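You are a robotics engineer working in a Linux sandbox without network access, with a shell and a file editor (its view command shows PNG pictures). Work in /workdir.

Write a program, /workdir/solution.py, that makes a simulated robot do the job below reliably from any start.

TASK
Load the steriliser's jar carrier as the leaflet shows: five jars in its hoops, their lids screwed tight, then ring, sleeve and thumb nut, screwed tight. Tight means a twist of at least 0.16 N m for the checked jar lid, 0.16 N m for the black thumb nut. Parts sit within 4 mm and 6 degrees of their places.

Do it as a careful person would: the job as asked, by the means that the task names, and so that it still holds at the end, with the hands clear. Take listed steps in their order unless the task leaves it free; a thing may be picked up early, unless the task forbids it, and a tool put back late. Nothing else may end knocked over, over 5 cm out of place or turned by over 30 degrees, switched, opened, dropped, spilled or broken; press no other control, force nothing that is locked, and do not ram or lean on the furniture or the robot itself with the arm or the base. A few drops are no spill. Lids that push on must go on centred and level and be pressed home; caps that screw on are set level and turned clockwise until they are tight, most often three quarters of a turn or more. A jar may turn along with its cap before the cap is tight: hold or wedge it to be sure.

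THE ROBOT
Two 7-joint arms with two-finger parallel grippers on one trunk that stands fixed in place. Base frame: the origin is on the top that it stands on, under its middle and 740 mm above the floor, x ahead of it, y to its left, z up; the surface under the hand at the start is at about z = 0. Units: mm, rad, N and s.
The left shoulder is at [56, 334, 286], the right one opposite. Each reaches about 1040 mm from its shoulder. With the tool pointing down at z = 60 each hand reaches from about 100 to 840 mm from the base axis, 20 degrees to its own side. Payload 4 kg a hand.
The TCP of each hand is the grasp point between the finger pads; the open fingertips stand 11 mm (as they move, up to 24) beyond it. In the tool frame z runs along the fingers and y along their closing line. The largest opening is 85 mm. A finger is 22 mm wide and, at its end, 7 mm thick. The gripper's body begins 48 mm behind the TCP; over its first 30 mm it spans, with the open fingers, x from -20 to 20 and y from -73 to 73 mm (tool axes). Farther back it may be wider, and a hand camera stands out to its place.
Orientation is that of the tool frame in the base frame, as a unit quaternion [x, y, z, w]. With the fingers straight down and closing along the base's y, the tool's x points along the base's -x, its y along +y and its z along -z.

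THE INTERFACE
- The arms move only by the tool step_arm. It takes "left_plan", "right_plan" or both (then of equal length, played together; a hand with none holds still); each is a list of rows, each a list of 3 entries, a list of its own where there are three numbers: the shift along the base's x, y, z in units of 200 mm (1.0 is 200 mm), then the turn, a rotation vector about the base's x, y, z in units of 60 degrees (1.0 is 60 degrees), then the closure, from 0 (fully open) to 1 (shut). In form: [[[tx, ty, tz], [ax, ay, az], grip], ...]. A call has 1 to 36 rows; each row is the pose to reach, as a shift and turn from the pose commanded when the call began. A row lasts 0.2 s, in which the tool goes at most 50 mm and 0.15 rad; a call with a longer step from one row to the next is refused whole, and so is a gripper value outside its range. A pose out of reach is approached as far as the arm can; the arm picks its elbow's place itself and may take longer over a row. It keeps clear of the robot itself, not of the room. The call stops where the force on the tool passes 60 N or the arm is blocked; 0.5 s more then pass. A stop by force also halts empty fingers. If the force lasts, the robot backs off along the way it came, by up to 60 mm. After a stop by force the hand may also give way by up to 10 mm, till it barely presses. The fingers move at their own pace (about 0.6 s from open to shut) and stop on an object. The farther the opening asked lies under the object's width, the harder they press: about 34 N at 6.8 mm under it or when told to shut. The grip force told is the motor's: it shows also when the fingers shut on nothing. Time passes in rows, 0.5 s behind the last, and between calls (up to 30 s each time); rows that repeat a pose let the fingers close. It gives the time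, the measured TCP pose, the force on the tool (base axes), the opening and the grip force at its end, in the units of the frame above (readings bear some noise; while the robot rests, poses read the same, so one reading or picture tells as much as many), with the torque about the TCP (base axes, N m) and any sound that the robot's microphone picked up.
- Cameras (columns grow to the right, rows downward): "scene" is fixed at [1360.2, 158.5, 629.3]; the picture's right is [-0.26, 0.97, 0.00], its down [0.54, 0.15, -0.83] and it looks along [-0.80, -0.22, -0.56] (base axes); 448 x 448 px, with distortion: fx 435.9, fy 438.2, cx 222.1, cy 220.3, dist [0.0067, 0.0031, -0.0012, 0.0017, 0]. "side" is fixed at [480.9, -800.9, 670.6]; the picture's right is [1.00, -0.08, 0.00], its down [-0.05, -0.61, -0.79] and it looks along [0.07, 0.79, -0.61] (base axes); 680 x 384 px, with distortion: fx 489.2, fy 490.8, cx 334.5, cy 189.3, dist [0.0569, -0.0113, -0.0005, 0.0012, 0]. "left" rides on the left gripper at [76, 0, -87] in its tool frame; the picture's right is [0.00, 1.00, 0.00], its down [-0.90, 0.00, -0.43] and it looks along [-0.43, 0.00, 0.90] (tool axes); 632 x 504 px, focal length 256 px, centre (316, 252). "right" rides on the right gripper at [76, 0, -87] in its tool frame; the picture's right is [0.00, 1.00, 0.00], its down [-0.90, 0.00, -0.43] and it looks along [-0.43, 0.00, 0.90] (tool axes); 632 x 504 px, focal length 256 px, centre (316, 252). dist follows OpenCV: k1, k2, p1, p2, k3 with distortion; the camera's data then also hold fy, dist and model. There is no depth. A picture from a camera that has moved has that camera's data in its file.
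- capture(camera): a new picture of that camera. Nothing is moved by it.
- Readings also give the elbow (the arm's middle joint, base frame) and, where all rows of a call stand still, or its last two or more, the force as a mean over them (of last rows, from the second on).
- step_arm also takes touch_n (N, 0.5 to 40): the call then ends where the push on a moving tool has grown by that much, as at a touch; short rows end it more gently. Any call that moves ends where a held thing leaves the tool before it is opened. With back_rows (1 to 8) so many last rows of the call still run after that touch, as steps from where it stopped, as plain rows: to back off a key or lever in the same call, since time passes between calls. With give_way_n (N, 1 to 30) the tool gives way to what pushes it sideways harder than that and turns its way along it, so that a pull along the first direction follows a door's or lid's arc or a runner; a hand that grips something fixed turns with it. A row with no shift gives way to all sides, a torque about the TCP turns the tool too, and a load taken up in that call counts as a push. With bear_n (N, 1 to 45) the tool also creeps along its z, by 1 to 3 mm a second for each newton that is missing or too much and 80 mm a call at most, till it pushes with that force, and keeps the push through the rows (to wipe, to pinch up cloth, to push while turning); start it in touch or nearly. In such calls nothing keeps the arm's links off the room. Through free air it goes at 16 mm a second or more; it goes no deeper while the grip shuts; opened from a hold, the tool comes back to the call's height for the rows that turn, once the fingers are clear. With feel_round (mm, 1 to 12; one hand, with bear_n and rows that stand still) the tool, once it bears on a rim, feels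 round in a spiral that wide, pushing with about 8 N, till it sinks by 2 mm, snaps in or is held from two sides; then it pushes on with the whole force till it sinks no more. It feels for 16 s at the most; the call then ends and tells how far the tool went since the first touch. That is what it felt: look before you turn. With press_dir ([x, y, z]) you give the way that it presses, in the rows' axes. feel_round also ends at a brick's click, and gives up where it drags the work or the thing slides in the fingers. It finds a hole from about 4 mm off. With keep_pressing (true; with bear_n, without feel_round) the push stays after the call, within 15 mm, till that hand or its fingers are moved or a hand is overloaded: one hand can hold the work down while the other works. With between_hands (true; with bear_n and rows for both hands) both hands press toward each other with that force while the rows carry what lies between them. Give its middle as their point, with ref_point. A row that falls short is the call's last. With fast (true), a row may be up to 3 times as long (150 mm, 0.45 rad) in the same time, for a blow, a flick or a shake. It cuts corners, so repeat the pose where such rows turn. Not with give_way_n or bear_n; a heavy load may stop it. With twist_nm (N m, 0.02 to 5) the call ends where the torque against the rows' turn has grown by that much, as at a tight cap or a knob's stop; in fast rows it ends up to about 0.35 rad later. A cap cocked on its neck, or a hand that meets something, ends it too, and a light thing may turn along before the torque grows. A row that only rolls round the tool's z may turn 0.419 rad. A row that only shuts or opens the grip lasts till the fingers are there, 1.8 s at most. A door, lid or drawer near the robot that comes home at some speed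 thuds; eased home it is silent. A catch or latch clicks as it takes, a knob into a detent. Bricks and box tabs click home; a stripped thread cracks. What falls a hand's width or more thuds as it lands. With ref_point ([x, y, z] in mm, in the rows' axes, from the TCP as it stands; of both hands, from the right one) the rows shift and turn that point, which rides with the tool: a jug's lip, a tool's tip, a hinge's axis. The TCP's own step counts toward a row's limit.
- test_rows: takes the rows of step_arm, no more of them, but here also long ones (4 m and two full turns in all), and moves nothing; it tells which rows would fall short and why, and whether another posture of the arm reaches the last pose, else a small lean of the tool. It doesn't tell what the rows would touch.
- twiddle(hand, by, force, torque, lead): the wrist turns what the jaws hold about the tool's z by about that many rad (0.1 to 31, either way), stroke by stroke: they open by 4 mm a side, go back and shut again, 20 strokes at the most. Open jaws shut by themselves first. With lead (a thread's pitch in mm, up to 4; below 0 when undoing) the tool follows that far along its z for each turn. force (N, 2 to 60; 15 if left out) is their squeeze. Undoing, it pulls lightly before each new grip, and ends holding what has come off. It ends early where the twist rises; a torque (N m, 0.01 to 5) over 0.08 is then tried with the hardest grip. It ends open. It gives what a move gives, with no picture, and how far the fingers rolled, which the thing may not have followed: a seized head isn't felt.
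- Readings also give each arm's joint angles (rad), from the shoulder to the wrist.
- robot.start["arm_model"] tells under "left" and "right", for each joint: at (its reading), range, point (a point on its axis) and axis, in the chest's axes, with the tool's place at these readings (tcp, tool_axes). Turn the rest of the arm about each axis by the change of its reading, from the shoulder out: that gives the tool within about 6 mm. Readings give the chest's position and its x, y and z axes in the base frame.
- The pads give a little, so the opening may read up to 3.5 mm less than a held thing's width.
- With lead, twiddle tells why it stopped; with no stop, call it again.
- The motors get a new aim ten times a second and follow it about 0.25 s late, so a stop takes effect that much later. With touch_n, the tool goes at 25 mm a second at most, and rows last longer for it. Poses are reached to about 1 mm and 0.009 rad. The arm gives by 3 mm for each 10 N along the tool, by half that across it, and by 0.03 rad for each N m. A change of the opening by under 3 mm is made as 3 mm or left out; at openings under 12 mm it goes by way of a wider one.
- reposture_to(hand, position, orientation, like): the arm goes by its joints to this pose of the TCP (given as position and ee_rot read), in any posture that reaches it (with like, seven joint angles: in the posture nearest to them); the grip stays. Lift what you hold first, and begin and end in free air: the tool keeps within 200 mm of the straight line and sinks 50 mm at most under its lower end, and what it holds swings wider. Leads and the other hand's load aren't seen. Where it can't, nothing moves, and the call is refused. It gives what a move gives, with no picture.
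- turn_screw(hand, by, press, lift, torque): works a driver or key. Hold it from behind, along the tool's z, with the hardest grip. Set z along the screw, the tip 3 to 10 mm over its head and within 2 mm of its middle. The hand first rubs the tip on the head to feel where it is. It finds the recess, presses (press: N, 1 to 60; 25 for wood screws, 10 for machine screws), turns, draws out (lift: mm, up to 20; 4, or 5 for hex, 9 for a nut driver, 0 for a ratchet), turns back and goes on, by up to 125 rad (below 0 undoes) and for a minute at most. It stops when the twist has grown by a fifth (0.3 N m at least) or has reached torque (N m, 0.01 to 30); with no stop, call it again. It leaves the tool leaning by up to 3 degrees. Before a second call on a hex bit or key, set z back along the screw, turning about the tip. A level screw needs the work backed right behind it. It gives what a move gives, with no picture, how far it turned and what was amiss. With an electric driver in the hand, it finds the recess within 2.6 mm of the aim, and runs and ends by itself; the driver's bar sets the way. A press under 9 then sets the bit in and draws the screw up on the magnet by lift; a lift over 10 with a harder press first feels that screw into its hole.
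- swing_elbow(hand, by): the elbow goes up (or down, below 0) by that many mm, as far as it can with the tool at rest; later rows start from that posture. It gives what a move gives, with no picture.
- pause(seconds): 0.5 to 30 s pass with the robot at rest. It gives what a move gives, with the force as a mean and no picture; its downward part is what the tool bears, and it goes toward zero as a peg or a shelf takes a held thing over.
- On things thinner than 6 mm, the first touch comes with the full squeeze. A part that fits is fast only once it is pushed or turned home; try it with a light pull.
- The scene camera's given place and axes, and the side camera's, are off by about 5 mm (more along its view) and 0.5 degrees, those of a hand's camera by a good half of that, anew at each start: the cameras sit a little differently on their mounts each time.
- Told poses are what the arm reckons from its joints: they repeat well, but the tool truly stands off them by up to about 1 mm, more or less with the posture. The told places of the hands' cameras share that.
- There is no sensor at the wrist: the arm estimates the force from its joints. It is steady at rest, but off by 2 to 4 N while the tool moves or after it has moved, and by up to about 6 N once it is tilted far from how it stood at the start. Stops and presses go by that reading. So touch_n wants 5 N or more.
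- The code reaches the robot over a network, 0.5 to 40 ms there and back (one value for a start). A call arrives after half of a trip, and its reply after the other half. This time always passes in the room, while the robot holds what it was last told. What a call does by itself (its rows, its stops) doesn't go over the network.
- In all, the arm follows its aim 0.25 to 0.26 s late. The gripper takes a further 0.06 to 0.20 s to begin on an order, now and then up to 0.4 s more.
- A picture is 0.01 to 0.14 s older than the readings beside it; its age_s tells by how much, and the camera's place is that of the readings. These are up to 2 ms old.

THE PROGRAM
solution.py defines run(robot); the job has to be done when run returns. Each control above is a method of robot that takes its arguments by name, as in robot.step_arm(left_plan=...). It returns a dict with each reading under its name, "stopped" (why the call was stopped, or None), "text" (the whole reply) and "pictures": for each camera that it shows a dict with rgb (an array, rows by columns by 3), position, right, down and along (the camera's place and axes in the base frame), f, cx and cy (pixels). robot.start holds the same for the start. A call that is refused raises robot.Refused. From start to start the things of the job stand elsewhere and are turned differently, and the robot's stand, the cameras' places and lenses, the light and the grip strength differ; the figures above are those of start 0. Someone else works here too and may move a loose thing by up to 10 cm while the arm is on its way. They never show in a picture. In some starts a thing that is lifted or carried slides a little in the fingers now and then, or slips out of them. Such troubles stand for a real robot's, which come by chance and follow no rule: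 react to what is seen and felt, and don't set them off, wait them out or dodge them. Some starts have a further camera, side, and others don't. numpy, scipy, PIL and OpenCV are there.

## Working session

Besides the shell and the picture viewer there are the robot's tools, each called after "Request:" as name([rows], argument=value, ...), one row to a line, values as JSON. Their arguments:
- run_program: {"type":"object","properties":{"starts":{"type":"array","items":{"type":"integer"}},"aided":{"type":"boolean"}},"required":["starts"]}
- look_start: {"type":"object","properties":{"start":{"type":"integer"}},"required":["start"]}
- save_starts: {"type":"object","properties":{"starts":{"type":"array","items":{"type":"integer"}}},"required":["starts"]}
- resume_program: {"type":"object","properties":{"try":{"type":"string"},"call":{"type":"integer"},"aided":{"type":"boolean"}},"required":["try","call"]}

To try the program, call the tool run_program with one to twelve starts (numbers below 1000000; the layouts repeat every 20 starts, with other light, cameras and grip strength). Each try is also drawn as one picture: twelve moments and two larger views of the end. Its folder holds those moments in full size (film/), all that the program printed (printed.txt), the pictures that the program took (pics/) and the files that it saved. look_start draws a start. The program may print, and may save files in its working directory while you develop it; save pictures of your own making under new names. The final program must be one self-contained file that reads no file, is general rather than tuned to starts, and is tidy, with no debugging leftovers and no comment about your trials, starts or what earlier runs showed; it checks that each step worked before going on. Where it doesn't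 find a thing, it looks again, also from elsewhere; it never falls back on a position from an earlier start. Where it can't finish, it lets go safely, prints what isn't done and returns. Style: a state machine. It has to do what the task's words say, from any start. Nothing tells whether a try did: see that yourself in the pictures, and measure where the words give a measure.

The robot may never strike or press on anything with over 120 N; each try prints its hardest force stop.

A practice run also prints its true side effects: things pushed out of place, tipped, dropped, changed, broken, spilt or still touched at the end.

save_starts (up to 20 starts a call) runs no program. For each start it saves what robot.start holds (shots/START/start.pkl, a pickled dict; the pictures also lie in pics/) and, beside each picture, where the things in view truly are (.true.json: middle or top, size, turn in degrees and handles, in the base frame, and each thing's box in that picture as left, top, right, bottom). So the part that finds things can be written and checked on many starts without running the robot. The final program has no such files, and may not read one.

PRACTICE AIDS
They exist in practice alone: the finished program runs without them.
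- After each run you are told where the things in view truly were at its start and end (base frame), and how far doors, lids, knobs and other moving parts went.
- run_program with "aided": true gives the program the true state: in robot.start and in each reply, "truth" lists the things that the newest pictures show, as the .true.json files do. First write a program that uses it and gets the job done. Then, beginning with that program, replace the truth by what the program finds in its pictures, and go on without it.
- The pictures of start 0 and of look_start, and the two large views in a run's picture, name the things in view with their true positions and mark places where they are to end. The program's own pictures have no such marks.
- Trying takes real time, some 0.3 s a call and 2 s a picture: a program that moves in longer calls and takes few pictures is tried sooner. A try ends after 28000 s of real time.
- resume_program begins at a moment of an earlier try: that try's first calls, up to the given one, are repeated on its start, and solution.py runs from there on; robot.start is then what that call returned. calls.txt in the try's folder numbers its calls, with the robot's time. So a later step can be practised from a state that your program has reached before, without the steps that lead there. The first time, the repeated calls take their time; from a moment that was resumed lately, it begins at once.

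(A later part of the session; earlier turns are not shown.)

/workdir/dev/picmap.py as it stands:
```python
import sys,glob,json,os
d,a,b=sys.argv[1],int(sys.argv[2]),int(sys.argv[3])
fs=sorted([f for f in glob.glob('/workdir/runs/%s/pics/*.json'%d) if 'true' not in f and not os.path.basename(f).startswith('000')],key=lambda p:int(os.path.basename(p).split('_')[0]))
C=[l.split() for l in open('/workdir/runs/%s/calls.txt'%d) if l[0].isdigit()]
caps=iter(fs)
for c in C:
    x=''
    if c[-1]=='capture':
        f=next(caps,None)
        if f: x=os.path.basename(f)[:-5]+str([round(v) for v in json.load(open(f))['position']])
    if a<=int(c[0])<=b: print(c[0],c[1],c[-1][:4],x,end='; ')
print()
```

```bash
cd /workdir && python3 dev/picmap.py 062_start354 250 520 | cut -c1-9000; cat dev/sheet.py
```

```text
250 427.3 repo ; 251 428.5 repo ; 252 428.6 capt 287_right[570, -176, 232]; 253 429.6 step ; 254 429.6 capt 289_right[615, -176, 177]; 255 430.6 step ; 256 432.2 step ; 257 434.2 step ; 258 434.2 capt 293_right[616, -176, 122]; 259 437.2 step ; 260 437.2 capt 296_right[527, -130, 206]; 261 438.3 step ; 262 440.1 step ; 263 440.8 step ; 264 443.1 step ; 265 444.6 step ; 266 445.3 step ; 267 446.8 step ; 268 448.1 step ; 269 448.8 step ; 270 451.1 step ; 271 452.7 step ; 272 453.4 step ; 273 454.9 step ; 274 456.2 step ; 275 456.9 step ; 276 459.2 step ; 277 460.8 step ; 278 461.5 step ; 279 462.9 step ; 280 464.0 step ; 281 464.8 step ; 282 467.1 step ; 283 468.6 step ; 284 469.3 step ; 285 470.6 step ; 286 472.4 step ; 287 473.1 step ; 288 474.9 repo ; 289 477.1 repo ; 290 478.0 repo ; 291 478.0 capt 328_right[496, -70, 302]; 292 479.0 step ; 293 479.0 capt 330_right[413, -56, 302]; 294 483.4 step ; 295 486.1 repo ; 296 487.3 repo ; 297 487.3 capt 335_right[646, -142, 232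]; 298 488.4 step ; 299 488.4 capt 337_right[692, -142, 177]; 300 489.6 step ; 301 491.3 step ; 302 493.1 step ; 303 493.1 capt 341_right[692, -142, 122]; 304 496.8 step ; 305 496.8 capt 343_right[605, -22, 209]; 306 497.8 step ; 307 499.6 step ; 308 500.3 step ; 309 502.6 step ; 310 504.1 step ; 311 504.9 step ; 312 506.2 step ; 313 508.0 step ; 314 508.7 step ; 315 511.0 step ; 316 512.5 step ; 317 513.3 step ; 318 514.8 step ; 319 516.1 step ; 320 516.8 step ; 321 519.1 step ; 322 520.7 step ; 323 521.4 step ; 324 523.0 step ; 325 524.9 step ; 326 525.6 step ; 327 527.9 step ; 328 529.6 step ; 329 530.3 step ; 330 531.6 step ; 331 533.5 step ; 332 534.2 step ; 333 535.5 repo ; 334 537.0 repo ; 335 537.0 capt 374_right[514, -55, 303]; 336 538.3 step ; 337 538.3 capt 376_right[430, -70, 302]; 338 544.2 repo ; 339 548.0 repo ; 340 548.0 capt 380_left[497, 46, 301]; 341 548.9 step ; 342 548.9 capt 382_left[525, -34, 301]; 343 551.1 step ; 344 553.2 repo ; 345 555.3 repo ; 346 557.0 repo ; 347 557.0 capt 387_left[695, 409, 218]; 348 558.2 step ; 349 558.2 capt 389_left[655, 386, 164]; 350 559.1 step ; 351 560.7 step ; 352 562.3 step ; 353 562.3 capt 393_left[656, 386, 109]; 354 567.7 step ; 355 567.7 capt 395_left[363, 90, 207]; 356 568.7 step ; 357 570.7 step ; 358 570.7 capt 398_left[363, 89, 183]; 359 572.3 step ; 360 573.2 step ; 361 574.7 repo ; 362 576.5 repo ; 363 576.5 capt 404_left[411, 32, 301]; 364 577.4 step ; 365 577.4 capt 406_left[495, 48, 301]; 366 578.8 step ; 367 581.4 repo ; 368 582.8 repo ; 369 582.8 capt 410_left[351, 74, 204]; 370 584.0 step ; 371 584.7 repo ; 372 586.0 step ; 373 587.6 step ; 374 588.3 step ; 375 590.6 step ; 376 592.1 step ; 377 592.8 step ; 378 594.3 step ; 379 596.1 step ; 380 596.8 step ; 381 599.1 step ; 382 600.7 step ; 383 601.4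 step ; 384 603.0 step ; 385 604.9 step ; 386 605.6 step ; 387 607.9 step ; 388 609.4 step ; 389 610.1 step ; 390 611.8 step ; 391 613.1 step ; 392 613.9 step ; 393 616.2 step ; 394 617.7 step ; 395 618.4 step ; 396 619.7 step ; 397 621.5 step ; 398 622.2 step ; 399 623.6 repo ; 400 626.0 repo ; 401 626.0 capt 443_left[451, 54, 302]; 402 626.9 step ; 403 626.9 capt 445_left[525, 14, 302]; 404 629.5 step ; 405 631.9 repo ; 406 635.1 repo ; 407 635.1 capt 449_left[760, -24, 245]; 408 636.2 step ; 409 636.2 capt 451_left[774, 21, 192]; 410 637.2 step ; 411 638.7 step ; 412 640.5 step ; 413 642.7 step ; 414 644.0 step ; 415 645.3 step ; 416 646.2 step ; 417 650.8 repo ; 418 653.1 repo ; 419 657.7 repo ; 420 657.7 capt 463_right[514, -54, 302]; 421 658.6 step ; 422 658.6 capt 465_right[514, 32, 302]; 423 660.8 step ; 424 662.8 repo ; 425 664.0 repo ; 426 664.0 capt 469_right[694, -96, 232]; 427 665.1 step ; 428 665.1 capt 471_right[706, -52, 177]; 429 666.8 step ; 430 668.4 step ; 431 670.2 step ; 432 670.2 capt 475_right[707, -52, 123]; 433 674.0 step ; 434 674.0 capt 478_right[533, -20, 207]; 435 675.1 step ; 436 676.9 step ; 437 677.6 step ; 438 679.9 step ; 439 681.4 step ; 440 682.2 step ; 441 683.5 step ; 442 685.1 step ; 443 685.8 step ; 444 688.1 step ; 445 689.7 step ; 446 690.4 step ; 447 691.9 step ; 448 693.7 step ; 449 694.4 step ; 450 696.7 step ; 451 698.2 step ; 452 699.0 step ; 453 700.4 step ; 454 702.2 step ; 455 702.9 step ; 456 705.2 step ; 457 706.8 step ; 458 707.5 step ; 459 708.6 step ; 460 710.4 step ; 461 711.3 step ; 462 713.7 repo ; 463 713.7 capt 508_right[496, -69, 302]; 464 714.8 step ; 465 714.8 capt 510_right[414, -55, 302]; 466 719.7 repo ; 467 720.6 step ; 468 733.3 repo ; 469 734.7 repo ; 470 736.1 step ; 471 739.0 repo ; 472 741.3 repo ;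 473 741.3 capt 518_right[427, -16, 300]; 474 743.0 step ; 475 743.0 capt 520_right[471, -30, 245]; 476 743.8 step ; 477 746.0 step ; 478 747.8 step ; 479 748.7 step ; 480 750.1 step ; 481 751.2 step ; 482 753.0 step ; 483 756.3 step ; 484 757.6 step ; 485 758.7 step ; 486 760.0 step ; 487 761.1 step ; 488 762.2 step ; 489 764.2 step ; 490 765.4 step ; 491 766.3 step ; 492 768.6 repo ; 493 771.7 repo ; 494 773.2 repo ; 495 785.8 repo ; 496 787.4 step ; 497 794.3 repo ; 498 795.2 step ; 499 799.3 repo ; 500 799.3 capt 547_right[372, -46, 300]; 501 801.0 step ; 502 801.0 capt 549_right[417, -47, 245]; 503 801.8 step ; 504 804.0 step ; 505 805.3 step ; 506 806.0 step ; 507 807.4 step ; 508 808.3 step ; 509 810.1 step ; 510 812.0 step ; 511 813.2 step ; 512 814.3 step ; 513 815.9 step ; 514 817.7 step ; 515 818.8 step ; 516 819.5 step ; 517 821.3 step ; 518 822.5 step ; 519 823.6 step ; 520 825.0 step ; 
import sys
from PIL import Image,ImageDraw
d=sys.argv[1]; names=sys.argv[2:]; ims=[]
for n in names:
    n,_,c=n.partition(':')
    im=Image.open('/workdir/runs/%s/pics/%s_%s.png'%(d,n[:-1].zfill(3),'left' if n[-1]=='l' else 'right')).convert('RGB')
    if c: x,y,w=map(int,c.split(',')); im=im.crop((x-w//2,y-int(w*.4),x+w//2,y+int(w*.4)))
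    im=im.resize((500,400),Image.LANCZOS); ImageDraw.Draw(im).text((4,4),n,fill=(255,255,0)); ims.append(im)
k=min(3,len(ims)); S=Image.new('RGB',(500*k,400*((len(ims)+k-1)//k)))
for i,im in enumerate(ims): S.paste(im,(i%k*500,i//k*400))
S.save('/workdir/v/t.png')
```

```bash
cd /workdir && python3 dev/picmap.py 062_start354 600 750 | tr ';' '\n' | grep capt | tr '\n' ';'
```

```text
 608 1011.6 capt 659_right[430, -69, 302]; 610 1013.3 capt 661_right[513, -55, 302]; 613 1023.1 capt 664_left[514, 30, 301]; 615 1024.0 capt 666_left[513, -54, 301]; 619 1028.6 capt 670_left[708, 64, 245]; 621 1029.8 capt 672_left[708, 109, 191]; 625 1034.2 capt 676_left[708, 110, 136]; 629 1040.0 capt 681_left[608, 20, 327]; 631 1041.0 capt 683_left[662, 84, 326]; 633 1043.2 capt 685_left[574, 311, 395]; 635 1050.1 capt 687_left[606, 346, 388]; 637 1052.2 capt 689_left[541, 130, 407]; 640 1062.0 capt 692_right[479, -319, 396]; 642 1070.5 capt 694_right[525, -255, 393]; 644 1073.9 capt 696_right[508, -174, 408]; 646 1078.3 capt 698_right[451, -78, 302]; 648 1079.2 capt 700_right[525, -36, 302]; 652 1094.7 capt 705_left[474, 53, 302]; 654 1095.7 capt 707_left[529, -11, 301]; 658 1100.9 capt 711_left[702, 119, 246]; 660 1102.1 capt 713_left[670, 151, 191]; 664 1106.4 capt 717_left[671, 152, 136]; 666 1110.2 capt 719_left[517, 43, 307]; 673 1121.4 capt 726_left[474, 55, 301]; 675 1122.3 capt 728_left[528, -10, 301]; 680 1132.3 capt 733_left[807, 162, 253]; 682 1133.5 capt 735_left[796, 208, 200]; 692 1149.0 capt 746_left[728, 68, 254]; 694 1150.0 capt 748_left[740, 111, 199]; 698 1154.5 capt 752_left[740, 111, 144]; 700 1158.3 capt 754_left[536, -31, 316]; 707 1167.7 capt 761_left[514, 30, 302]; 709 1168.7 capt 763_left[514, -54, 301]; 713 1175.1 capt 767_left[803, 141, 237]; 715 1176.2 capt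 769_left[831, 185, 190]; 726 1193.3 capt 780_left[743, 86, 236]; 728 1194.3 capt 782_left[743, 131, 182]; 732 1200.2 capt 786_left[744, 131, 128]; 734 1204.1 capt 788_left[538, -11, 299]; 747 1404.3 capt 803_left[450, -77, 302]; 749 1405.3 capt 805_left[396, -12, 301];
```

```bash
cd /workdir && python3 dev/sheet.py 062_start354 672l 676l 681l 683l 713l 719l
```

```text
(no output)
```

View /workdir/v/t.png

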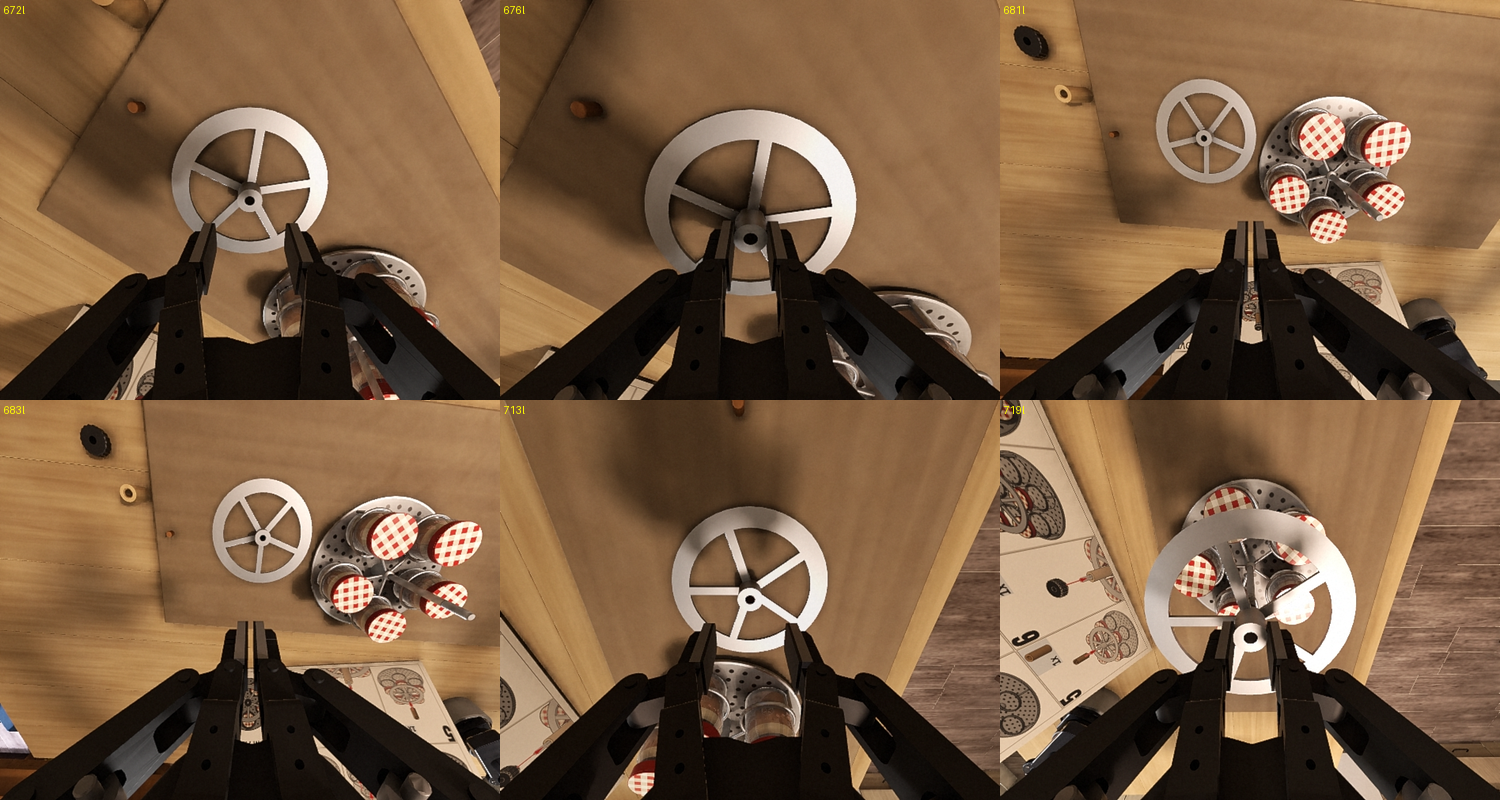

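Request:
run_program(starts=[360,361,362,363,364,365,366,367,368,369,370,371], aided=false)

```text
start 360: the program ran to its end; ended at 1510 s after 776 calls; force stops 0; side effects: none; picture: runs/063_start360/film.png
truly, at the start (base frame, mm): jar carrier middle [463.0, -10.0, 92.0], turned 45.0 degrees; small rillettes jar middle [308.0, -126.0, 45.0], turned 91.0 degrees; small rillettes jar middle [258.0, -248.0, 45.0], turned -28.0 degrees; small rillettes jar middle [488.0, -219.0, 45.0], turned 45.0 degrees; small rillettes jar middle [329.0, -309.0, 45.0], turned -168.0 degrees; small rillettes jar middle [357.0, -207.0, 45.0], turned 15.0 degrees; clamping ring middle [567.0, 197.0, 23.0], turned 42.0 degrees; wooden sleeve middle [865.0, 90.0, 20.0], turned 64.0 degrees; checked jar lid middle [555.0, -159.0, 17.0], turned 45.0 degrees; checked jar lid middle [631.0, -111.0, 17.0], turned -144.0 degrees; checked jar lid middle [685.0, 77.0, 17.0], turned -48.0 degrees; checked jar lid middle [761.0, -11.0, 15.0], turned -89.0 degrees; checked jar lid middle [787.0, 316.0, 5.0], turned -33.0 degrees; black thumb nut middle [705.0, 252.0, 11.0], turned -80.0 degrees; leaflet middle [275.0, 186.0, 133.0], turned 42.0 degrees; jar board middle [488.0, -35.0, 13.0], turned 45.0 degrees
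truly, at the end (base frame, mm): jar carrier middle [438.0, -65.0, 92.0], turned 45.0 degrees; small rillettes jar middle [392.0, -18.0, 53.0], turned 10.0 degrees; small rillettes jar middle [449.0, -130.0, 53.0], turned -167.0 degrees; small rillettes jar middle [467.0, -5.0, 53.0], turned -9.0 degrees; small rillettes jar middle [504.0, -74.0, 53.0], turned 65.0 degrees; small rillettes jar middle [380.0, -94.0, 53.0], turned -7.0 degrees; clamping ring middle [439.0, -65.0, 99.0], turned 44.0 degrees; wooden sleeve middle [438.0, -65.0, 130.0], turned 81.0 degrees; checked jar lid middle [380.0, -94.0, 83.0], turned 32.0 degrees; checked jar lid middle [449.0, -130.0, 83.0], turned -4.0 degrees; checked jar lid middle [467.0, -5.0, 83.0], turned 27.0 degrees; checked jar lid middle [504.0, -74.0, 83.0], turned 50.0 degrees; checked jar lid middle [392.0, -18.0, 83.0], turned 73.0 degrees; black thumb nut middle [438.0, -65.0, 160.0], turned -81.0 degrees; cheese mill presser middle [194.0, 725.0, 352.0], slid to -0.0 (shut 0.0, open 38.0); cheese mill lid middle [179.0, 740.0, 383.0], turned to -0.0 degrees (shut 0.0, open 100.0)
truly, parts that move: cheese mill presser slides from 0 (shut) to 38 (open) mm: -0 at the start, -0 to -0 on the way, -0 at the end; cheese mill lid turns from 0 (shut) to 100 (open) degrees: -0 at the start, -0 to -0 on the way, -0 at the end
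survey: the carrier is no longer where it was
The carrier is loaded. Twists in N m: lid 0.50, lid 0.39, lid 0.50, lid 0.50, lid 0.50, nut 0.25

start 361: the program ran to its end; ended at 1400 s after 750 calls; force stops 0; side effects: none; picture: runs/063_start361/film.png
truly, at the start (base frame, mm): jar carrier middle [534.0, 60.0, 92.0], turned 45.0 degrees; small rillettes jar middle [383.0, -266.0, 45.0], turned 58.0 degrees; small rillettes jar middle [639.0, -74.0, 45.0], turned 135.0 degrees; small rillettes jar middle [583.0, -131.0, 45.0], turned -54.0 degrees; small rillettes jar middle [335.0, -170.0, 45.0], turned 143.0 degrees; small rillettes jar middle [467.0, -120.0, 45.0], turned 45.0 degrees; clamping ring middle [704.0, 181.0, 23.0], turned 45.0 degrees; wooden sleeve middle [923.0, 128.0, 9.0], turned -119.0 degrees; checked jar lid middle [366.0, -83.0, 17.0], turned -168.0 degrees; checked jar lid middle [686.0, -28.0, 17.0], turned 45.0 degrees; checked jar lid middle [762.0, 24.0, 17.0], turned 141.0 degrees; checked jar lid middle [856.0, 80.0, 14.0], turned 140.0 degrees; checked jar lid middle [752.0, 425.0, 5.0], turned -11.0 degrees; black thumb nut middle [857.0, 294.0, 9.0], turned -96.0 degrees; leaflet middle [308.0, 216.0, 133.0], turned 50.0 degrees; jar board middle [559.0, 36.0, 13.0], turned 45.0 degrees
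truly, at the end (base frame, mm): jar carrier middle [535.0, 61.0, 92.0], turned 45.0 degrees; small rillettes jar middle [601.0, 52.0, 53.0], turned 61.0 degrees; small rillettes jar middle [487.0, 108.0, 53.0], turned -22.0 degrees; small rillettes jar middle [563.0, 119.0, 53.0], turned -157.0 degrees; small rillettes jar middle [546.0, -4.0, 53.0], turned -37.0 degrees; small rillettes jar middle [477.0, 31.0, 53.0], turned -9.0 degrees; clamping ring middle [535.0, 62.0, 99.0], turned 45.0 degrees; wooden sleeve middle [535.0, 61.0, 130.0], turned 86.0 degrees; checked jar lid middle [546.0, -4.0, 83.0], turned -135.0 degrees; checked jar lid middle [477.0, 31.0, 83.0], turned 165.0 degrees; checked jar lid middle [487.0, 108.0, 83.0], turned -96.0 degrees; checked jar lid middle [601.0, 52.0, 83.0], turned -132.0 degrees; checked jar lid middle [563.0, 119.0, 83.0], turned 42.0 degrees; black thumb nut middle [535.0, 61.0, 160.0], turned -118.0 degrees; cheese mill middle [249.0, 794.0, 245.0], turned -135.0 degrees; spinner lid middle [-5.0, 627.0, 243.0], turned to -0.0 degrees (shut 0.0, open 95.0)
truly, parts that move: spinner lid turns from 0 (shut) to 95 (open) degrees: -0 at the start, -0 to -0 on the way, -0 at the end
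The carrier is loaded. Twists in N m: lid 0.50, lid 0.50, lid 0.50, lid 0.50, lid 0.50, nut 0.25

start 362: the program ran to its end; ended at 1268 s after 662 calls; force stops 0; side effects: none; picture: runs/063_start362/film.png
truly, at the start (base frame, mm): jar carrier middle [497.0, -46.0, 92.0], turned 91.0 degrees; small rillettes jar middle [501.0, -232.0, 45.0], turned -100.0 degrees; small rillettes jar middle [698.0, -251.0, 45.0], turned -104.0 degrees; small rillettes jar middle [687.0, -343.0, 45.0], turned -146.0 degrees; small rillettes jar middle [541.0, -355.0, 45.0], turned -153.0 degrees; small rillettes jar middle [672.0, -166.0, 45.0], turned -97.0 degrees; clamping ring middle [527.0, 161.0, 23.0], turned 91.0 degrees; wooden sleeve middle [451.0, 264.0, 32.0], turned -75.0 degrees; checked jar lid middle [650.0, -72.0, 17.0], turned -16.0 degrees; checked jar lid middle [665.0, 3.0, 17.0], turned 91.0 degrees; checked jar lid middle [664.0, 88.0, 17.0], turned 91.0 degrees; checked jar lid middle [662.0, 173.0, 17.0], turned 91.0 degrees; checked jar lid middle [685.0, 346.0, 5.0], turned 111.0 degrees; black thumb nut middle [614.0, 359.0, 9.0], turned 176.0 degrees; jar board middle [532.0, -45.0, 13.0], turned 91.0 degrees; leaflet middle [211.0, 17.0, 133.0], turned 82.0 degrees
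truly, at the end (base frame, mm): jar carrier middle [497.0, -45.0, 92.0], turned 91.0 degrees; small rillettes jar middle [431.0, -46.0, 53.0], turned -168.0 degrees; small rillettes jar middle [478.0, -109.0, 53.0], turned -115.0 degrees; small rillettes jar middle [552.0, -82.0, 53.0], turned 145.0 degrees; small rillettes jar middle [549.0, -5.0, 53.0], turned 44.0 degrees; small rillettes jar middle [476.0, 17.0, 53.0], turned 105.0 degrees; clamping ring middle [497.0, -45.0, 99.0], turned 91.0 degrees; wooden sleeve middle [497.0, -45.0, 130.0], turned -80.0 degrees; checked jar lid middle [431.0, -46.0, 83.0], turned 148.0 degrees; checked jar lid middle [476.0, 17.0, 83.0], turned 62.0 degrees; checked jar lid middle [549.0, -5.0, 83.0], turned 179.0 degrees; checked jar lid middle [478.0, -109.0, 83.0], turned -150.0 degrees; checked jar lid middle [552.0, -82.0, 83.0], turned 143.0 degrees; black thumb nut middle [497.0, -45.0, 160.0], turned 164.0 degrees
fetch: the right fingers did not close on the lid
The carrier is loaded. Twists in N m: lid 0.50, lid 0.50, lid 0.50, lid 0.50, lid 0.50, nut 0.25

start 363: the program ran to its end; ended at 1347 s after 685 calls; force stops 0; side effects: none; picture: runs/063_start363/film.png
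truly, at the start (base frame, mm): jar carrier middle [502.0, 23.0, 92.0], turned 44.0 degrees; small rillettes jar middle [412.0, -325.0, 45.0], turned -163.0 degrees; small rillettes jar middle [456.0, -231.0, 45.0], turned 47.0 degrees; small rillettes jar middle [524.0, -186.0, 45.0], turned 44.0 degrees; small rillettes jar middle [339.0, -238.0, 45.0], turned 98.0 degrees; small rillettes jar middle [408.0, -130.0, 45.0], turned -45.0 degrees; clamping ring middle [640.0, 185.0, 23.0], turned 40.0 degrees; wooden sleeve middle [731.0, 328.0, 20.0], turned 69.0 degrees; checked jar lid middle [592.0, -127.0, 17.0], turned 44.0 degrees; checked jar lid middle [678.0, -84.0, 17.0], turned -43.0 degrees; checked jar lid middle [714.0, -8.0, 17.0], turned 44.0 degrees; checked jar lid middle [751.0, 75.0, 17.0], turned -10.0 degrees; checked jar lid middle [826.0, 137.0, 17.0], turned 77.0 degrees; black thumb nut middle [857.0, 235.0, 9.0], turned 121.0 degrees; leaflet middle [324.0, 233.0, 133.0], turned 40.0 degrees; jar board middle [527.0, -2.0, 13.0], turned 44.0 degrees
truly, at the end (base frame, mm): jar carrier middle [448.0, 11.0, 92.0], turned 43.0 degrees; small rillettes jar middle [457.0, -56.0, 53.0], turned 172.0 degrees; small rillettes jar middle [389.0, -18.0, 53.0], turned -7.0 degrees; small rillettes jar middle [481.0, 69.0, 53.0], turned -82.0 degrees; small rillettes jar middle [514.0, -1.0, 53.0], turned 59.0 degrees; small rillettes jar middle [404.0, 59.0, 53.0], turned -140.0 degrees; clamping ring middle [448.0, 11.0, 99.0], turned 45.0 degrees; wooden sleeve middle [448.0, 10.0, 130.0], turned 70.0 degrees; checked jar lid middle [389.0, -18.0, 83.0], turned 90.0 degrees; checked jar lid middle [457.0, -56.0, 83.0], turned 78.0 degrees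; checked jar lid middle [514.0, -1.0, 83.0], turned -166.0 degrees; checked jar lid middle [404.0, 59.0, 83.0], turned -96.0 degrees; checked jar lid middle [481.0, 69.0, 83.0], turned -56.0 degrees; black thumb nut middle [448.0, 11.0, 160.0], turned 107.0 degrees; cheese mill presser middle [229.0, 760.0, 352.0], slid to -0.0 (shut 0.0, open 38.0); cheese mill lid middle [214.0, 775.0, 383.0], turned to -0.0 degrees (shut 0.0, open 100.0)
truly, parts that move: cheese mill presser slides from 0 (shut) to 38 (open) mm: -0 at the start, -0 to -0 on the way, -0 at the end; cheese mill lid turns from 0 (shut) to 100 (open) degrees: -0 at the start, -0 to -0 on the way, -0 at the end
survey: the carrier is no longer where it was
The carrier is loaded. Twists in N m: lid 0.50, lid 0.50, lid 0.50, lid 0.50, lid 0.50, nut 0.25

start 364: the program ran to its end; ended at 1367 s after 688 calls; force stops 0; side effects: none; picture: runs/063_start364/film.png
truly, at the start (base frame, mm): jar carrier middle [463.0, -10.0, 92.0], turned 45.0 degrees; small rillettes jar middle [331.0, -325.0, 45.0], turned 69.0 degrees; small rillettes jar middle [413.0, -284.0, 45.0], turned -54.0 degrees; small rillettes jar middle [489.0, -201.0, 45.0], turned 34.0 degrees; small rillettes jar middle [274.0, -228.0, 45.0], turned -51.0 degrees; small rillettes jar middle [281.0, -128.0, 45.0], turned 136.0 degrees; clamping ring middle [633.0, 110.0, 23.0], turned 45.0 degrees; wooden sleeve middle [779.0, 207.0, 20.0], turned 64.0 degrees; checked jar lid middle [555.0, -159.0, 17.0], turned 45.0 degrees; checked jar lid middle [615.0, -99.0, 17.0], turned 45.0 degrees; checked jar lid middle [681.0, -65.0, 17.0], turned -122.0 degrees; checked jar lid middle [752.0, 9.0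, 17.0], turned -33.0 degrees; checked jar lid middle [680.0, 308.0, 5.0], turned 138.0 degrees; black thumb nut middle [795.0, 96.0, 21.0], turned 130.0 degrees; jar board middle [488.0, -35.0, 13.0], turned 45.0 degrees; leaflet middle [242.0, 193.0, 133.0], turned 44.0 degrees
truly, at the end (base frame, mm): jar carrier middle [408.0, -62.0, 92.0], turned 43.0 degrees; small rillettes jar middle [474.0, -75.0, 53.0], turned -60.0 degrees; small rillettes jar middle [349.0, -90.0, 53.0], turned -78.0 degrees; small rillettes jar middle [440.0, -5.0, 53.0], turned -20.0 degrees; small rillettes jar middle [417.0, -128.0, 53.0], turned -147.0 degrees; small rillettes jar middle [363.0, -14.0, 53.0], turned 56.0 degrees; clamping ring middle [409.0, -62.0, 99.0], turned 42.0 degrees; wooden sleeve middle [409.0, -62.0, 130.0], turned 39.0 degrees; checked jar lid middle [349.0, -90.0, 83.0], turned -179.0 degrees; checked jar lid middle [417.0, -128.0, 83.0], turned 78.0 degrees; checked jar lid middle [474.0, -75.0, 83.0], turned 29.0 degrees; checked jar lid middle [363.0, -14.0, 83.0], turned 91.0 degrees; checked jar lid middle [440.0, -5.0, 83.0], turned -132.0 degrees; black thumb nut middle [408.0, -62.0, 160.0], turned 134.0 degrees; cheese mill middle [178.0, 723.0, 245.0], turned -135.0 degrees; nutcracker lever middle [324.0, 829.0, 286.0], turned to 0.0 degrees (shut 0.0, open 77.0)
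truly, parts that move: nutcracker lever turns from 0 (shut) to 77 (open) degrees: 0 at the start, 0 to 0 on the way, 0 at the end
survey: the carrier is no longer where it was
The carrier is loaded. Twists in N m: lid 0.50, lid 0.50, lid 0.50, lid 0.50, lid 0.50, nut 0.25

start 365: the program ran to its end; ended at 1345 s after 711 calls; force stops 0; side effects: none; picture: runs/063_start365/film.png
truly, at the start (base frame, mm): jar carrier middle [431.0, -47.0, 92.0], turned 46.0 degrees; small rillettes jar middle [314.0, -392.0, 45.0], turned 50.0 degrees; small rillettes jar middle [398.0, -316.0, 45.0], turned 46.0 degrees; small rillettes jar middle [356.0, -232.0, 45.0], turned 24.0 degrees; small rillettes jar middle [253.0, -162.0, 45.0], turned -73.0 degrees; small rillettes jar middle [246.0, -332.0, 45.0], turned 107.0 degrees; clamping ring middle [600.0, 75.0, 23.0], turned 46.0 degrees; wooden sleeve middle [677.0, 218.0, 20.0], turned 78.0 degrees; checked jar lid middle [554.0, -203.0, 17.0], turned 125.0 degrees; checked jar lid middle [584.0, -134.0, 17.0], turned 46.0 degrees; checked jar lid middle [643.0, -73.0, 17.0], turned 46.0 degrees; checked jar lid middle [703.0, -13.0, 17.0], turned 46.0 degrees; checked jar lid middle [762.0, 48.0, 17.0], turned 46.0 degrees; black thumb nut middle [819.0, 110.0, 9.0], turned 12.0 degrees; leaflet middle [247.0, 192.0, 133.0], turned 52.0 degrees; jar board middle [456.0, -72.0, 13.0], turned 46.0 degrees
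truly, at the end (base frame, mm): jar carrier middle [431.0, -46.0, 92.0], turned 45.0 degrees; small rillettes jar middle [497.0, -55.0, 53.0], turned 14.0 degrees; small rillettes jar middle [372.0, -76.0, 53.0], turned -116.0 degrees; small rillettes jar middle [384.0, 2.0, 53.0], turned -69.0 degrees; small rillettes jar middle [460.0, 14.0, 53.0], turned -116.0 degrees; small rillettes jar middle [443.0, -110.0, 53.0], turned -19.0 degrees; clamping ring middle [432.0, -45.0, 99.0], turned 43.0 degrees; wooden sleeve middle [432.0, -46.0, 130.0], turned 48.0 degrees; checked jar lid middle [443.0, -110.0, 83.0], turned 100.0 degrees; checked jar lid middle [372.0, -76.0, 83.0], turned 61.0 degrees; checked jar lid middle [384.0, 2.0, 83.0], turned 80.0 degrees; checked jar lid middle [497.0, -55.0, 83.0], turned -177.0 degrees; checked jar lid middle [460.0, 14.0, 83.0], turned 93.0 degrees; black thumb nut middle [431.0, -46.0, 160.0], turned 0.0 degrees; cheese mill middle [143.0, 688.0, 245.0], turned -135.0 degrees; nutcracker lever middle [288.0, 793.0, 286.0], turned to 0.0 degrees (shut 0.0, open 77.0)
truly, parts that move: nutcracker lever turns from 0 (shut) to 77 (open) degrees: 0 at the start, 0 to 0 on the way, 0 at the end
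The carrier is loaded. Twists in N m: lid 0.50, lid 0.50, lid 0.50, lid 0.50, lid 0.50, nut 0.25

start 366: the program ran to its end; ended at 1258 s after 656 calls; force stops 0; side effects: none; picture: runs/063_start366/film.png
truly, at the start (base frame, mm): jar carrier middle [485.0, -130.0, 92.0], turned 90.0 degrees; small rillettes jar middle [676.0, -428.0, 45.0], turned -108.0 degrees; small rillettes jar middle [650.0, -345.0, 45.0], turned 90.0 degrees; small rillettes jar middle [650.0, -260.0, 45.0], turned 90.0 degrees; small rillettes jar middle [571.0, -453.0, 45.0], turned 121.0 degrees; small rillettes jar middle [565.0, -305.0, 45.0], turned 90.0 degrees; clamping ring middle [505.0, 102.0, 23.0], turned 92.0 degrees; wooden sleeve middle [669.0, 261.0, 20.0], turned -5.0 degrees; checked jar lid middle [669.0, -187.0, 17.0], turned 9.0 degrees; checked jar lid middle [480.0, -310.0, 17.0], turned 21.0 degrees; checked jar lid middle [655.0, 0.0, 17.0], turned 90.0 degrees; checked jar lid middle [655.0, 85.0, 17.0], turned 90.0 degrees; checked jar lid middle [562.0, 231.0, 13.0], turned -179.0 degrees; black thumb nut middle [492.0, 247.0, 9.0], turned -13.0 degrees; jar board middle [520.0, -130.0, 13.0], turned 90.0 degrees; leaflet middle [185.0, -43.0, 133.0], turned 94.0 degrees
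truly, at the end (base frame, mm): jar carrier middle [486.0, -130.0, 92.0], turned 90.0 degrees; small rillettes jar middle [540.0, -169.0, 53.0], turned -134.0 degrees; small rillettes jar middle [466.0, -191.0, 53.0], turned -39.0 degrees; small rillettes jar middle [466.0, -66.0, 53.0], turned 8.0 degrees; small rillettes jar middle [539.0, -91.0, 53.0], turned 112.0 degrees; small rillettes jar middle [419.0, -128.0, 53.0], turned 24.0 degrees; clamping ring middle [487.0, -129.0, 99.0], turned 90.0 degrees; wooden sleeve middle [486.0, -130.0, 130.0], turned -4.0 degrees; checked jar lid middle [466.0, -191.0, 83.0], turned 39.0 degrees; checked jar lid middle [419.0, -128.0, 83.0], turned 141.0 degrees; checked jar lid middle [466.0, -66.0, 83.0], turned -177.0 degrees; checked jar lid middle [539.0, -91.0, 83.0], turned -151.0 degrees; checked jar lid middle [540.0, -169.0, 83.0], turned -60.0 degrees; black thumb nut middle [486.0, -130.0, 160.0], turned -41.0 degrees
The carrier is loaded. Twists in N m: lid 0.50, lid 0.50, lid 0.50, lid 0.50, lid 0.50, nut 0.25

start 367: the program ran to its end; ended at 1232 s after 621 calls; force stops 0; side effects: none; picture: runs/063_start367/film.png
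truly, at the start (base frame, mm): jar carrier middle [463.0, -11.0, 92.0], turned 45.0 degrees; small rillettes jar middle [343.0, -364.0, 45.0], turned 72.0 degrees; small rillettes jar middle [267.0, -211.0, 45.0], turned 147.0 degrees; small rillettes jar middle [505.0, -215.0, 45.0], turned -145.0 degrees; small rillettes jar middle [312.0, -135.0, 45.0], turned -13.0 degrees; small rillettes jar middle [412.0, -249.0, 45.0], turned -69.0 degrees; clamping ring middle [633.0, 110.0, 23.0], turned 45.0 degrees; wooden sleeve middle [762.0, 223.0, 20.0], turned -63.0 degrees; checked jar lid middle [555.0, -159.0, 17.0], turned 45.0 degrees; checked jar lid middle [615.0, -99.0, 17.0], turned 45.0 degrees; checked jar lid middle [675.0, -39.0, 17.0], turned 45.0 degrees; checked jar lid middle [528.0, 168.0, 17.0], turned -132.0 degrees; checked jar lid middle [668.0, 248.0, 17.0], turned -156.0 degrees; black thumb nut middle [813.0, 168.0, 9.0], turned 6.0 degrees; leaflet middle [266.0, 196.0, 133.0], turned 44.0 degrees; jar board middle [488.0, -35.0, 13.0], turned 45.0 degrees
truly, at the end (base frame, mm): jar carrier middle [464.0, -11.0, 92.0], turned 45.0 degrees; small rillettes jar middle [529.0, -22.0, 53.0], turned -70.0 degrees; small rillettes jar middle [475.0, -76.0, 53.0], turned 5.0 degrees; small rillettes jar middle [494.0, 49.0, 53.0], turned 71.0 degrees; small rillettes jar middle [418.0, 35.0, 53.0], turned -112.0 degrees; small rillettes jar middle [405.0, -41.0, 53.0], turned -105.0 degrees; clamping ring middle [464.0, -10.0, 99.0], turned 46.0 degrees; wooden sleeve middle [463.0, -11.0, 130.0], turned -91.0 degrees; checked jar lid middle [405.0, -41.0, 83.0], turned 32.0 degrees; checked jar lid middle [475.0, -76.0, 83.0], turned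 16.0 degrees; checked jar lid middle [529.0, -22.0, 83.0], turned -149.0 degrees; checked jar lid middle [418.0, 35.0, 83.0], turned -162.0 degrees; checked jar lid middle [494.0, 49.0, 83.0], turned -156.0 degrees; black thumb nut middle [464.0, -11.0, 160.0], turned 7.0 degrees; cheese mill middle [179.0, 723.0, 245.0], turned -135.0 degrees; cheese dish middle [117.0, 661.0, 140.0], turned -135.0 degrees
The carrier is loaded. Twists in N m: lid 0.50, lid 0.42, lid 0.50, lid 0.50, lid 0.50, nut 0.25

start 368: the program ran to its end; ended at 1399 s after 739 calls; force stops 0; side effects: none; picture: runs/063_start368/film.png
truly, at the start (base frame, mm): jar carrier middle [463.0, -10.0, 92.0], turned 45.0 degrees; small rillettes jar middle [245.0, -208.0, 45.0], turned 86.0 degrees; small rillettes jar middle [287.0, -395.0, 27.0], turned -49.0 degrees; small rillettes jar middle [526.0, -233.0, 45.0], turned -131.0 degrees; small rillettes jar middle [270.0, -303.0, 45.0], turned -120.0 degrees; small rillettes jar middle [397.0, -229.0, 45.0], turned -108.0 degrees; clamping ring middle [633.0, 110.0, 23.0], turned 45.0 degrees; wooden sleeve middle [764.0, 256.0, 20.0], turned 96.0 degrees; checked jar lid middle [319.0, -112.0, 17.0], turned -50.0 degrees; checked jar lid middle [615.0, -99.0, 17.0], turned 45.0 degrees; checked jar lid middle [698.0, -50.0, 17.0], turned 36.0 degrees; checked jar lid middle [792.0, 58.0, 17.0], turned -144.0 degrees; checked jar lid middle [821.0, 143.0, 13.0], turned 65.0 degrees; black thumb nut middle [686.0, 245.0, 21.0], turned -14.0 degrees; leaflet middle [323.0, 213.0, 133.0], turned 45.0 degrees; jar board middle [488.0, -35.0, 13.0], turned 45.0 degrees
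truly, at the end (base frame, mm): jar carrier middle [464.0, -10.0, 92.0], turned 45.0 degrees; small rillettes jar middle [404.0, -40.0, 53.0], turned 33.0 degrees; small rillettes jar middle [476.0, -75.0, 53.0], turned 44.0 degrees; small rillettes jar middle [495.0, 50.0, 53.0], turned 103.0 degrees; small rillettes jar middle [530.0, -19.0, 53.0], turned 98.0 degrees; small rillettes jar middle [418.0, 38.0, 53.0], turned 160.0 degrees; clamping ring middle [465.0, -9.0, 99.0], turned 45.0 degrees; wooden sleeve middle [465.0, -10.0, 130.0], turned 65.0 degrees; checked jar lid middle [418.0, 38.0, 83.0], turned 16.0 degrees; checked jar lid middle [404.0, -40.0, 83.0], turned 30.0 degrees; checked jar lid middle [476.0, -75.0, 83.0], turned 153.0 degrees; checked jar lid middle [530.0, -19.0, 83.0], turned 22.0 degrees; checked jar lid middle [495.0, 50.0, 83.0], turned 8.0 degrees; black thumb nut middle [464.0, -10.0, 160.0], turned 1.0 degrees; leaflet middle [323.0, 213.0, 133.0], turned 45.0 degrees
The carrier is loaded. Twists in N m: lid 0.30, lid 0.50, lid 0.50, lid 0.50, lid 0.50, nut 0.25

start 369: the program ran to its end; ended at 1444 s after 759 calls; force stops 0; side effects: none; picture: runs/063_start369/film.png
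truly, at the start (base frame, mm): jar carrier middle [506.0, -103.0, 92.0], turned 135.0 degrees; small rillettes jar middle [602.0, -262.0, 45.0], turned 121.0 degrees; small rillettes jar middle [735.0, -173.0, 45.0], turned 48.0 degrees; small rillettes jar middle [796.0, -119.0, 45.0], turned 42.0 degrees; small rillettes jar middle [770.0, -285.0, 45.0], turned -99.0 degrees; small rillettes jar middle [837.0, -195.0, 45.0], turned 89.0 degrees; clamping ring middle [305.0, 64.0, 23.0], turned -131.0 degrees; wooden sleeve middle [250.0, 166.0, 20.0], turned -157.0 degrees; checked jar lid middle [654.0, -11.0, 17.0], turned 135.0 degrees; checked jar lid middle [617.0, 64.0, 17.0], turned 126.0 degrees; checked jar lid middle [567.0, 136.0, 15.0], turned 163.0 degrees; checked jar lid middle [474.0, 170.0, 17.0], turned 135.0 degrees; checked jar lid middle [414.0, 230.0, 17.0], turned 135.0 degrees; black thumb nut middle [354.0, 289.0, 9.0], turned 57.0 degrees; leaflet middle [281.0, -245.0, 133.0], turned 135.0 degrees; jar board middle [530.0, -78.0, 13.0], turned 135.0 degrees
truly, at the end (base frame, mm): jar carrier middle [506.0, -103.0, 92.0], turned 135.0 degrees; small rillettes jar middle [460.0, -148.0, 53.0], turned -6.0 degrees; small rillettes jar middle [447.0, -72.0, 53.0], turned -30.0 degrees; small rillettes jar middle [536.0, -163.0, 53.0], turned -72.0 degrees; small rillettes jar middle [516.0, -37.0, 53.0], turned 100.0 degrees; small rillettes jar middle [572.0, -91.0, 53.0], turned 47.0 degrees; clamping ring middle [505.0, -103.0, 99.0], turned -153.0 degrees; wooden sleeve middle [506.0, -103.0, 130.0], turned -159.0 degrees; checked jar lid middle [460.0, -148.0, 83.0], turned 165.0 degrees; checked jar lid middle [447.0, -72.0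, 83.0], turned -93.0 degrees; checked jar lid middle [536.0, -163.0, 83.0], turned 135.0 degrees; checked jar lid middle [516.0, -37.0, 83.0], turned -166.0 degrees; checked jar lid middle [572.0, -91.0, 83.0], turned -125.0 degrees; black thumb nut middle [506.0, -103.0, 160.0], turned 60.0 degrees; spinner crank middle [-26.0, -674.0, 282.0], turned to -0.0 degrees (shut 0.0, open 360.0); leaflet middle [281.0, -245.0, 133.0], turned 135.0 degrees
truly, parts that move: spinner crank turns from 0 (shut) to 360 (open) degrees: -0 at the start, -0 to -0 on the way, -0 at the end
insert: the lid has shifted in the fingers
insert: the nut has shifted in the fingers
The carrier is loaded. Twists in N m: lid 0.32, lid 0.50, lid 0.50, lid 0.56, lid 0.48, nut 0.25

start 370: the program ran to its end; ended at 1439 s after 759 calls; force stops 0; side effects: none; picture: runs/063_start370/film.png
truly, at the start (base frame, mm): jar carrier middle [463.0, -11.0, 92.0], turned 45.0 degrees; small rillettes jar middle [394.0, -363.0, 45.0], turned 107.0 degrees; small rillettes jar middle [359.0, -269.0, 45.0], turned 112.0 degrees; small rillettes jar middle [214.0, -329.0, 27.0], turned -44.0 degrees; small rillettes jar middle [294.0, -139.0, 45.0], turned -79.0 degrees; small rillettes jar middle [514.0, -226.0, 45.0], turned 141.0 degrees; clamping ring middle [611.0, 148.0, 23.0], turned -48.0 degrees; wooden sleeve middle [753.0, 236.0, 9.0], turned -46.0 degrees; checked jar lid middle [555.0, -159.0, 17.0], turned 45.0 degrees; checked jar lid middle [615.0, -99.0, 17.0], turned 45.0 degrees; checked jar lid middle [712.0, -62.0, 15.0], turned -47.0 degrees; checked jar lid middle [762.0, 28.0, 17.0], turned 178.0 degrees; checked jar lid middle [839.0,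 245.0, 5.0], turned 90.0 degrees; black thumb nut middle [675.0, 261.0, 21.0], turned 63.0 degrees; leaflet middle [286.0, 215.0, 133.0], turned 46.0 degrees; jar board middle [488.0, -35.0, 13.0], turned 45.0 degrees
truly, at the end (base frame, mm): jar carrier middle [463.0, -11.0, 92.0], turned 45.0 degrees; small rillettes jar middle [530.0, -21.0, 53.0], turned -33.0 degrees; small rillettes jar middle [406.0, -41.0, 53.0], turned 59.0 degrees; small rillettes jar middle [475.0, -77.0, 53.0], turned -39.0 degrees; small rillettes jar middle [416.0, 36.0, 53.0], turned 168.0 degrees; small rillettes jar middle [493.0, 49.0, 53.0], turned -14.0 degrees; clamping ring middle [464.0, -12.0, 99.0], turned -28.0 degrees; wooden sleeve middle [463.0, -12.0, 130.0], turned 34.0 degrees; checked jar lid middle [406.0, -41.0, 83.0], turned 31.0 degrees; checked jar lid middle [475.0, -77.0, 83.0], turned 103.0 degrees; checked jar lid middle [416.0, 36.0, 83.0], turned 29.0 degrees; checked jar lid middle [530.0, -21.0, 83.0], turned -33.0 degrees; checked jar lid middle [493.0, 49.0, 83.0], turned -67.0 degrees; black thumb nut middle [463.0, -11.0, 160.0], turned 71.0 degrees; cheese mill middle [179.0, 723.0, 245.0], turned -135.0 degrees; cheese dish middle [117.0, 661.0, 140.0], turned -135.0 degrees
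insert: the nut has shifted in the fingers
The carrier is loaded. Twists in N m: lid 0.50, lid 0.46, lid 0.50, lid 0.50, lid 0.50, nut 0.25

start 371: the program ran to its end; ended at 1343 s after 688 calls; force stops 0; side effects: none; picture: runs/063_start371/film.png
truly, at the start (base frame, mm): jar carrier middle [463.0, -10.0, 92.0], turned 45.0 degrees; small rillettes jar middle [318.0, -216.0, 45.0], turned 142.0 degrees; small rillettes jar middle [250.0, -264.0, 45.0], turned 92.0 degrees; small rillettes jar middle [488.0, -219.0, 45.0], turned 45.0 degrees; small rillettes jar middle [291.0, -131.0, 45.0], turned 130.0 degrees; small rillettes jar middle [410.0, -294.0, 45.0], turned 120.0 degrees; clamping ring middle [633.0, 110.0, 23.0], turned 45.0 degrees; wooden sleeve middle [745.0, 246.0, 20.0], turned 137.0 degrees; checked jar lid middle [555.0, -159.0, 17.0], turned 45.0 degrees; checked jar lid middle [615.0, -99.0, 17.0], turned 45.0 degrees; checked jar lid middle [736.0, -42.0, 14.0], turned 147.0 degrees; checked jar lid middle [780.0, 32.0, 17.0], turned 135.0 degrees; checked jar lid middle [716.0, 315.0, 5.0], turned 135.0 degrees; black thumb nut middle [817.0, 140.0, 11.0], turned 85.0 degrees; jar board middle [488.0, -35.0, 13.0], turned 45.0 degrees; leaflet middle [252.0, 195.0, 133.0], turned 43.0 degrees
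truly, at the end (base frame, mm): jar carrier middle [464.0, -10.0, 92.0], turned 45.0 degrees; small rillettes jar middle [494.0, 49.0, 53.0], turned 61.0 degrees; small rillettes jar middle [530.0, -20.0, 53.0], turned -4.0 degrees; small rillettes jar middle [418.0, 35.0, 53.0], turned 9.0 degrees; small rillettes jar middle [405.0, -40.0, 53.0], turned 56.0 degrees; small rillettes jar middle [475.0, -75.0, 53.0], turned -6.0 degrees; clamping ring middle [464.0, -10.0, 99.0], turned 44.0 degrees; wooden sleeve middle [464.0, -11.0, 130.0], turned 105.0 degrees; checked jar lid middle [405.0, -40.0, 83.0], turned -162.0 degrees; checked jar lid middle [475.0, -75.0, 83.0], turned 109.0 degrees; checked jar lid middle [530.0, -20.0, 83.0], turned -91.0 degrees; checked jar lid middle [494.0, 49.0, 83.0], turned 62.0 degrees; checked jar lid middle [418.0, 35.0, 83.0], turned -132.0 degrees; black thumb nut middle [464.0, -10.0, 160.0], turned 51.0 degrees; cheese mill presser middle [194.0, 725.0, 352.0], slid to -0.0 (shut 0.0, open 38.0); cheese mill lid middle [179.0, 740.0, 383.0], turned to -0.0 degrees (shut 0.0, open 100.0)
truly, parts that move: cheese mill presser slides from 0 (shut) to 38 (open) mm: -0 at the start, -0 to -0 on the way, -0 at the end; cheese mill lid turns from 0 (shut) to 100 (open) degrees: -0 at the start, -0 to -0 on the way, -0 at the end
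carry: the right hand did not get where it was sent (stopped in row 11 (right hand): the held thing left the tool; the commanded pose is now the measured one)
The carrier is loaded. Twists in N m: lid 0.50, lid 0.50, lid 0.50, lid 0.50, lid 0.50, nut 0.25
```

```bash
cd /workdir; md5sum solution.py v/solution_062.py; grep -n -i -E "open\(|pickle|truth|\.json|imread|imwrite|np\.load|debug|trial|LOG\(|start [0-9]|run [0-9]|earlier|TODO" solution.py; grep -n "^import\|^from" solution.py; grep -n "print(" solution.py; sed -n 1,25p solution.py; grep -n "#" solution.py | cut -c1-150
```

```text
49873da480426e073910a3c184000b96  solution.py
49873da480426e073910a3c184000b96  v/solution_062.py
939:    grey = np.log(grey + 12)
4:from close by, carried low, checked in the fingers and lowered until it is felt to rest in its place. A lid is screwed
10:import itertools
11:import math
13:import cv2
14:import numpy as np
15:from scipy import ndimage, sparse
16:from scipy.optimize import least_squares
17:from scipy.sparse.csgraph import dijkstra
18:from scipy.spatial.transform import Rotation
2033:                print("%s: %s" % (state.__name__, trouble))
2531:            print("leave: %s" % trouble)
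2537:        print("Not done: " + ", ".join(left) if left else "The carrier is loaded. Twists in N m: " + twists)
"""Loads the steriliser's jar carrier: five jars, their lids, then ring, sleeve and thumb nut.

The hands' cameras find the carrier by the holes in its plate and the parts by their outlines. Each part is measured
from close by, carried low, checked in the fingers and lowered until it is felt to rest in its place. A lid is screwed
down and then tightened while the other hand holds its jar. The states of the job are the methods of Job.

Lengths are in mm, angles in rad and twists in N m; places are in the base frame unless told otherwise.
"""

import itertools
import math

import cv2
import numpy as np
from scipy import ndimage, sparse
from scipy.optimize import least_squares
from scipy.sparse.csgraph import dijkstra
from scipy.spatial.transform import Rotation

# ---------------------------------------------------------------- geometry

UP = np.array([0.0, 0.0, 1.0])
FINGERS_DOWN = np.diag([-1.0, 1.0, -1.0])
LENS = np.array([76.0, 0.0, -87.0])
LENS_AXES = np.array([[0, -0.9022, -0.4313], [1, 0, 0], [0, -0.4313, 0.9022]])
20:# ---------------------------------------------------------------- geometry
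174:# ---------------------------------------------------------------- the things and the room they take
441:# ---------------------------------------------------------------- the arms
798:# ---------------------------------------------------------------- pictures
930:# ---------------------------------------------------------------- the carrier, known by the holes in its plate
1006:# ---------------------------------------------------------------- the round parts, known by their outlines
1137:# ---------------------------------------------------------------- straight edges: board, leaflet, spokes
1218:# ---------------------------------------------------------------- looking for parts
1500:# ---------------------------------------------------------------- keeping the picture of the table up to date
1626:# ---------------------------------------------------------------- planning how a part is taken and carried
1628:# Height of the grip above the part's foot, how far the fingertips pass that, and the opening on the way in.
1635:# How steeply the hand that holds a jar comes down and how far the hand on its lid leans away, the handiest first.
2002:# ---------------------------------------------------------------- the job, as a state machine
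2004:# Places over the table from which each hand's camera looks round: x, y, and its heading and pitch in degrees.
2008:# How far above its seat a part may seem to stop and yet be in its place: at once, and after it was eased in.
2038:    # ------------------------------------------------------------ moves that several states share
2124:    # ------------------------------------------------------------ finding things
2187:    # ------------------------------------------------------------ what comes next
2218:    # ------------------------------------------------------------ taking, carrying and setting down
2349:    # ------------------------------------------------------------ screwing
2483:    # ------------------------------------------------------------ when something went wrong, and at the end
```

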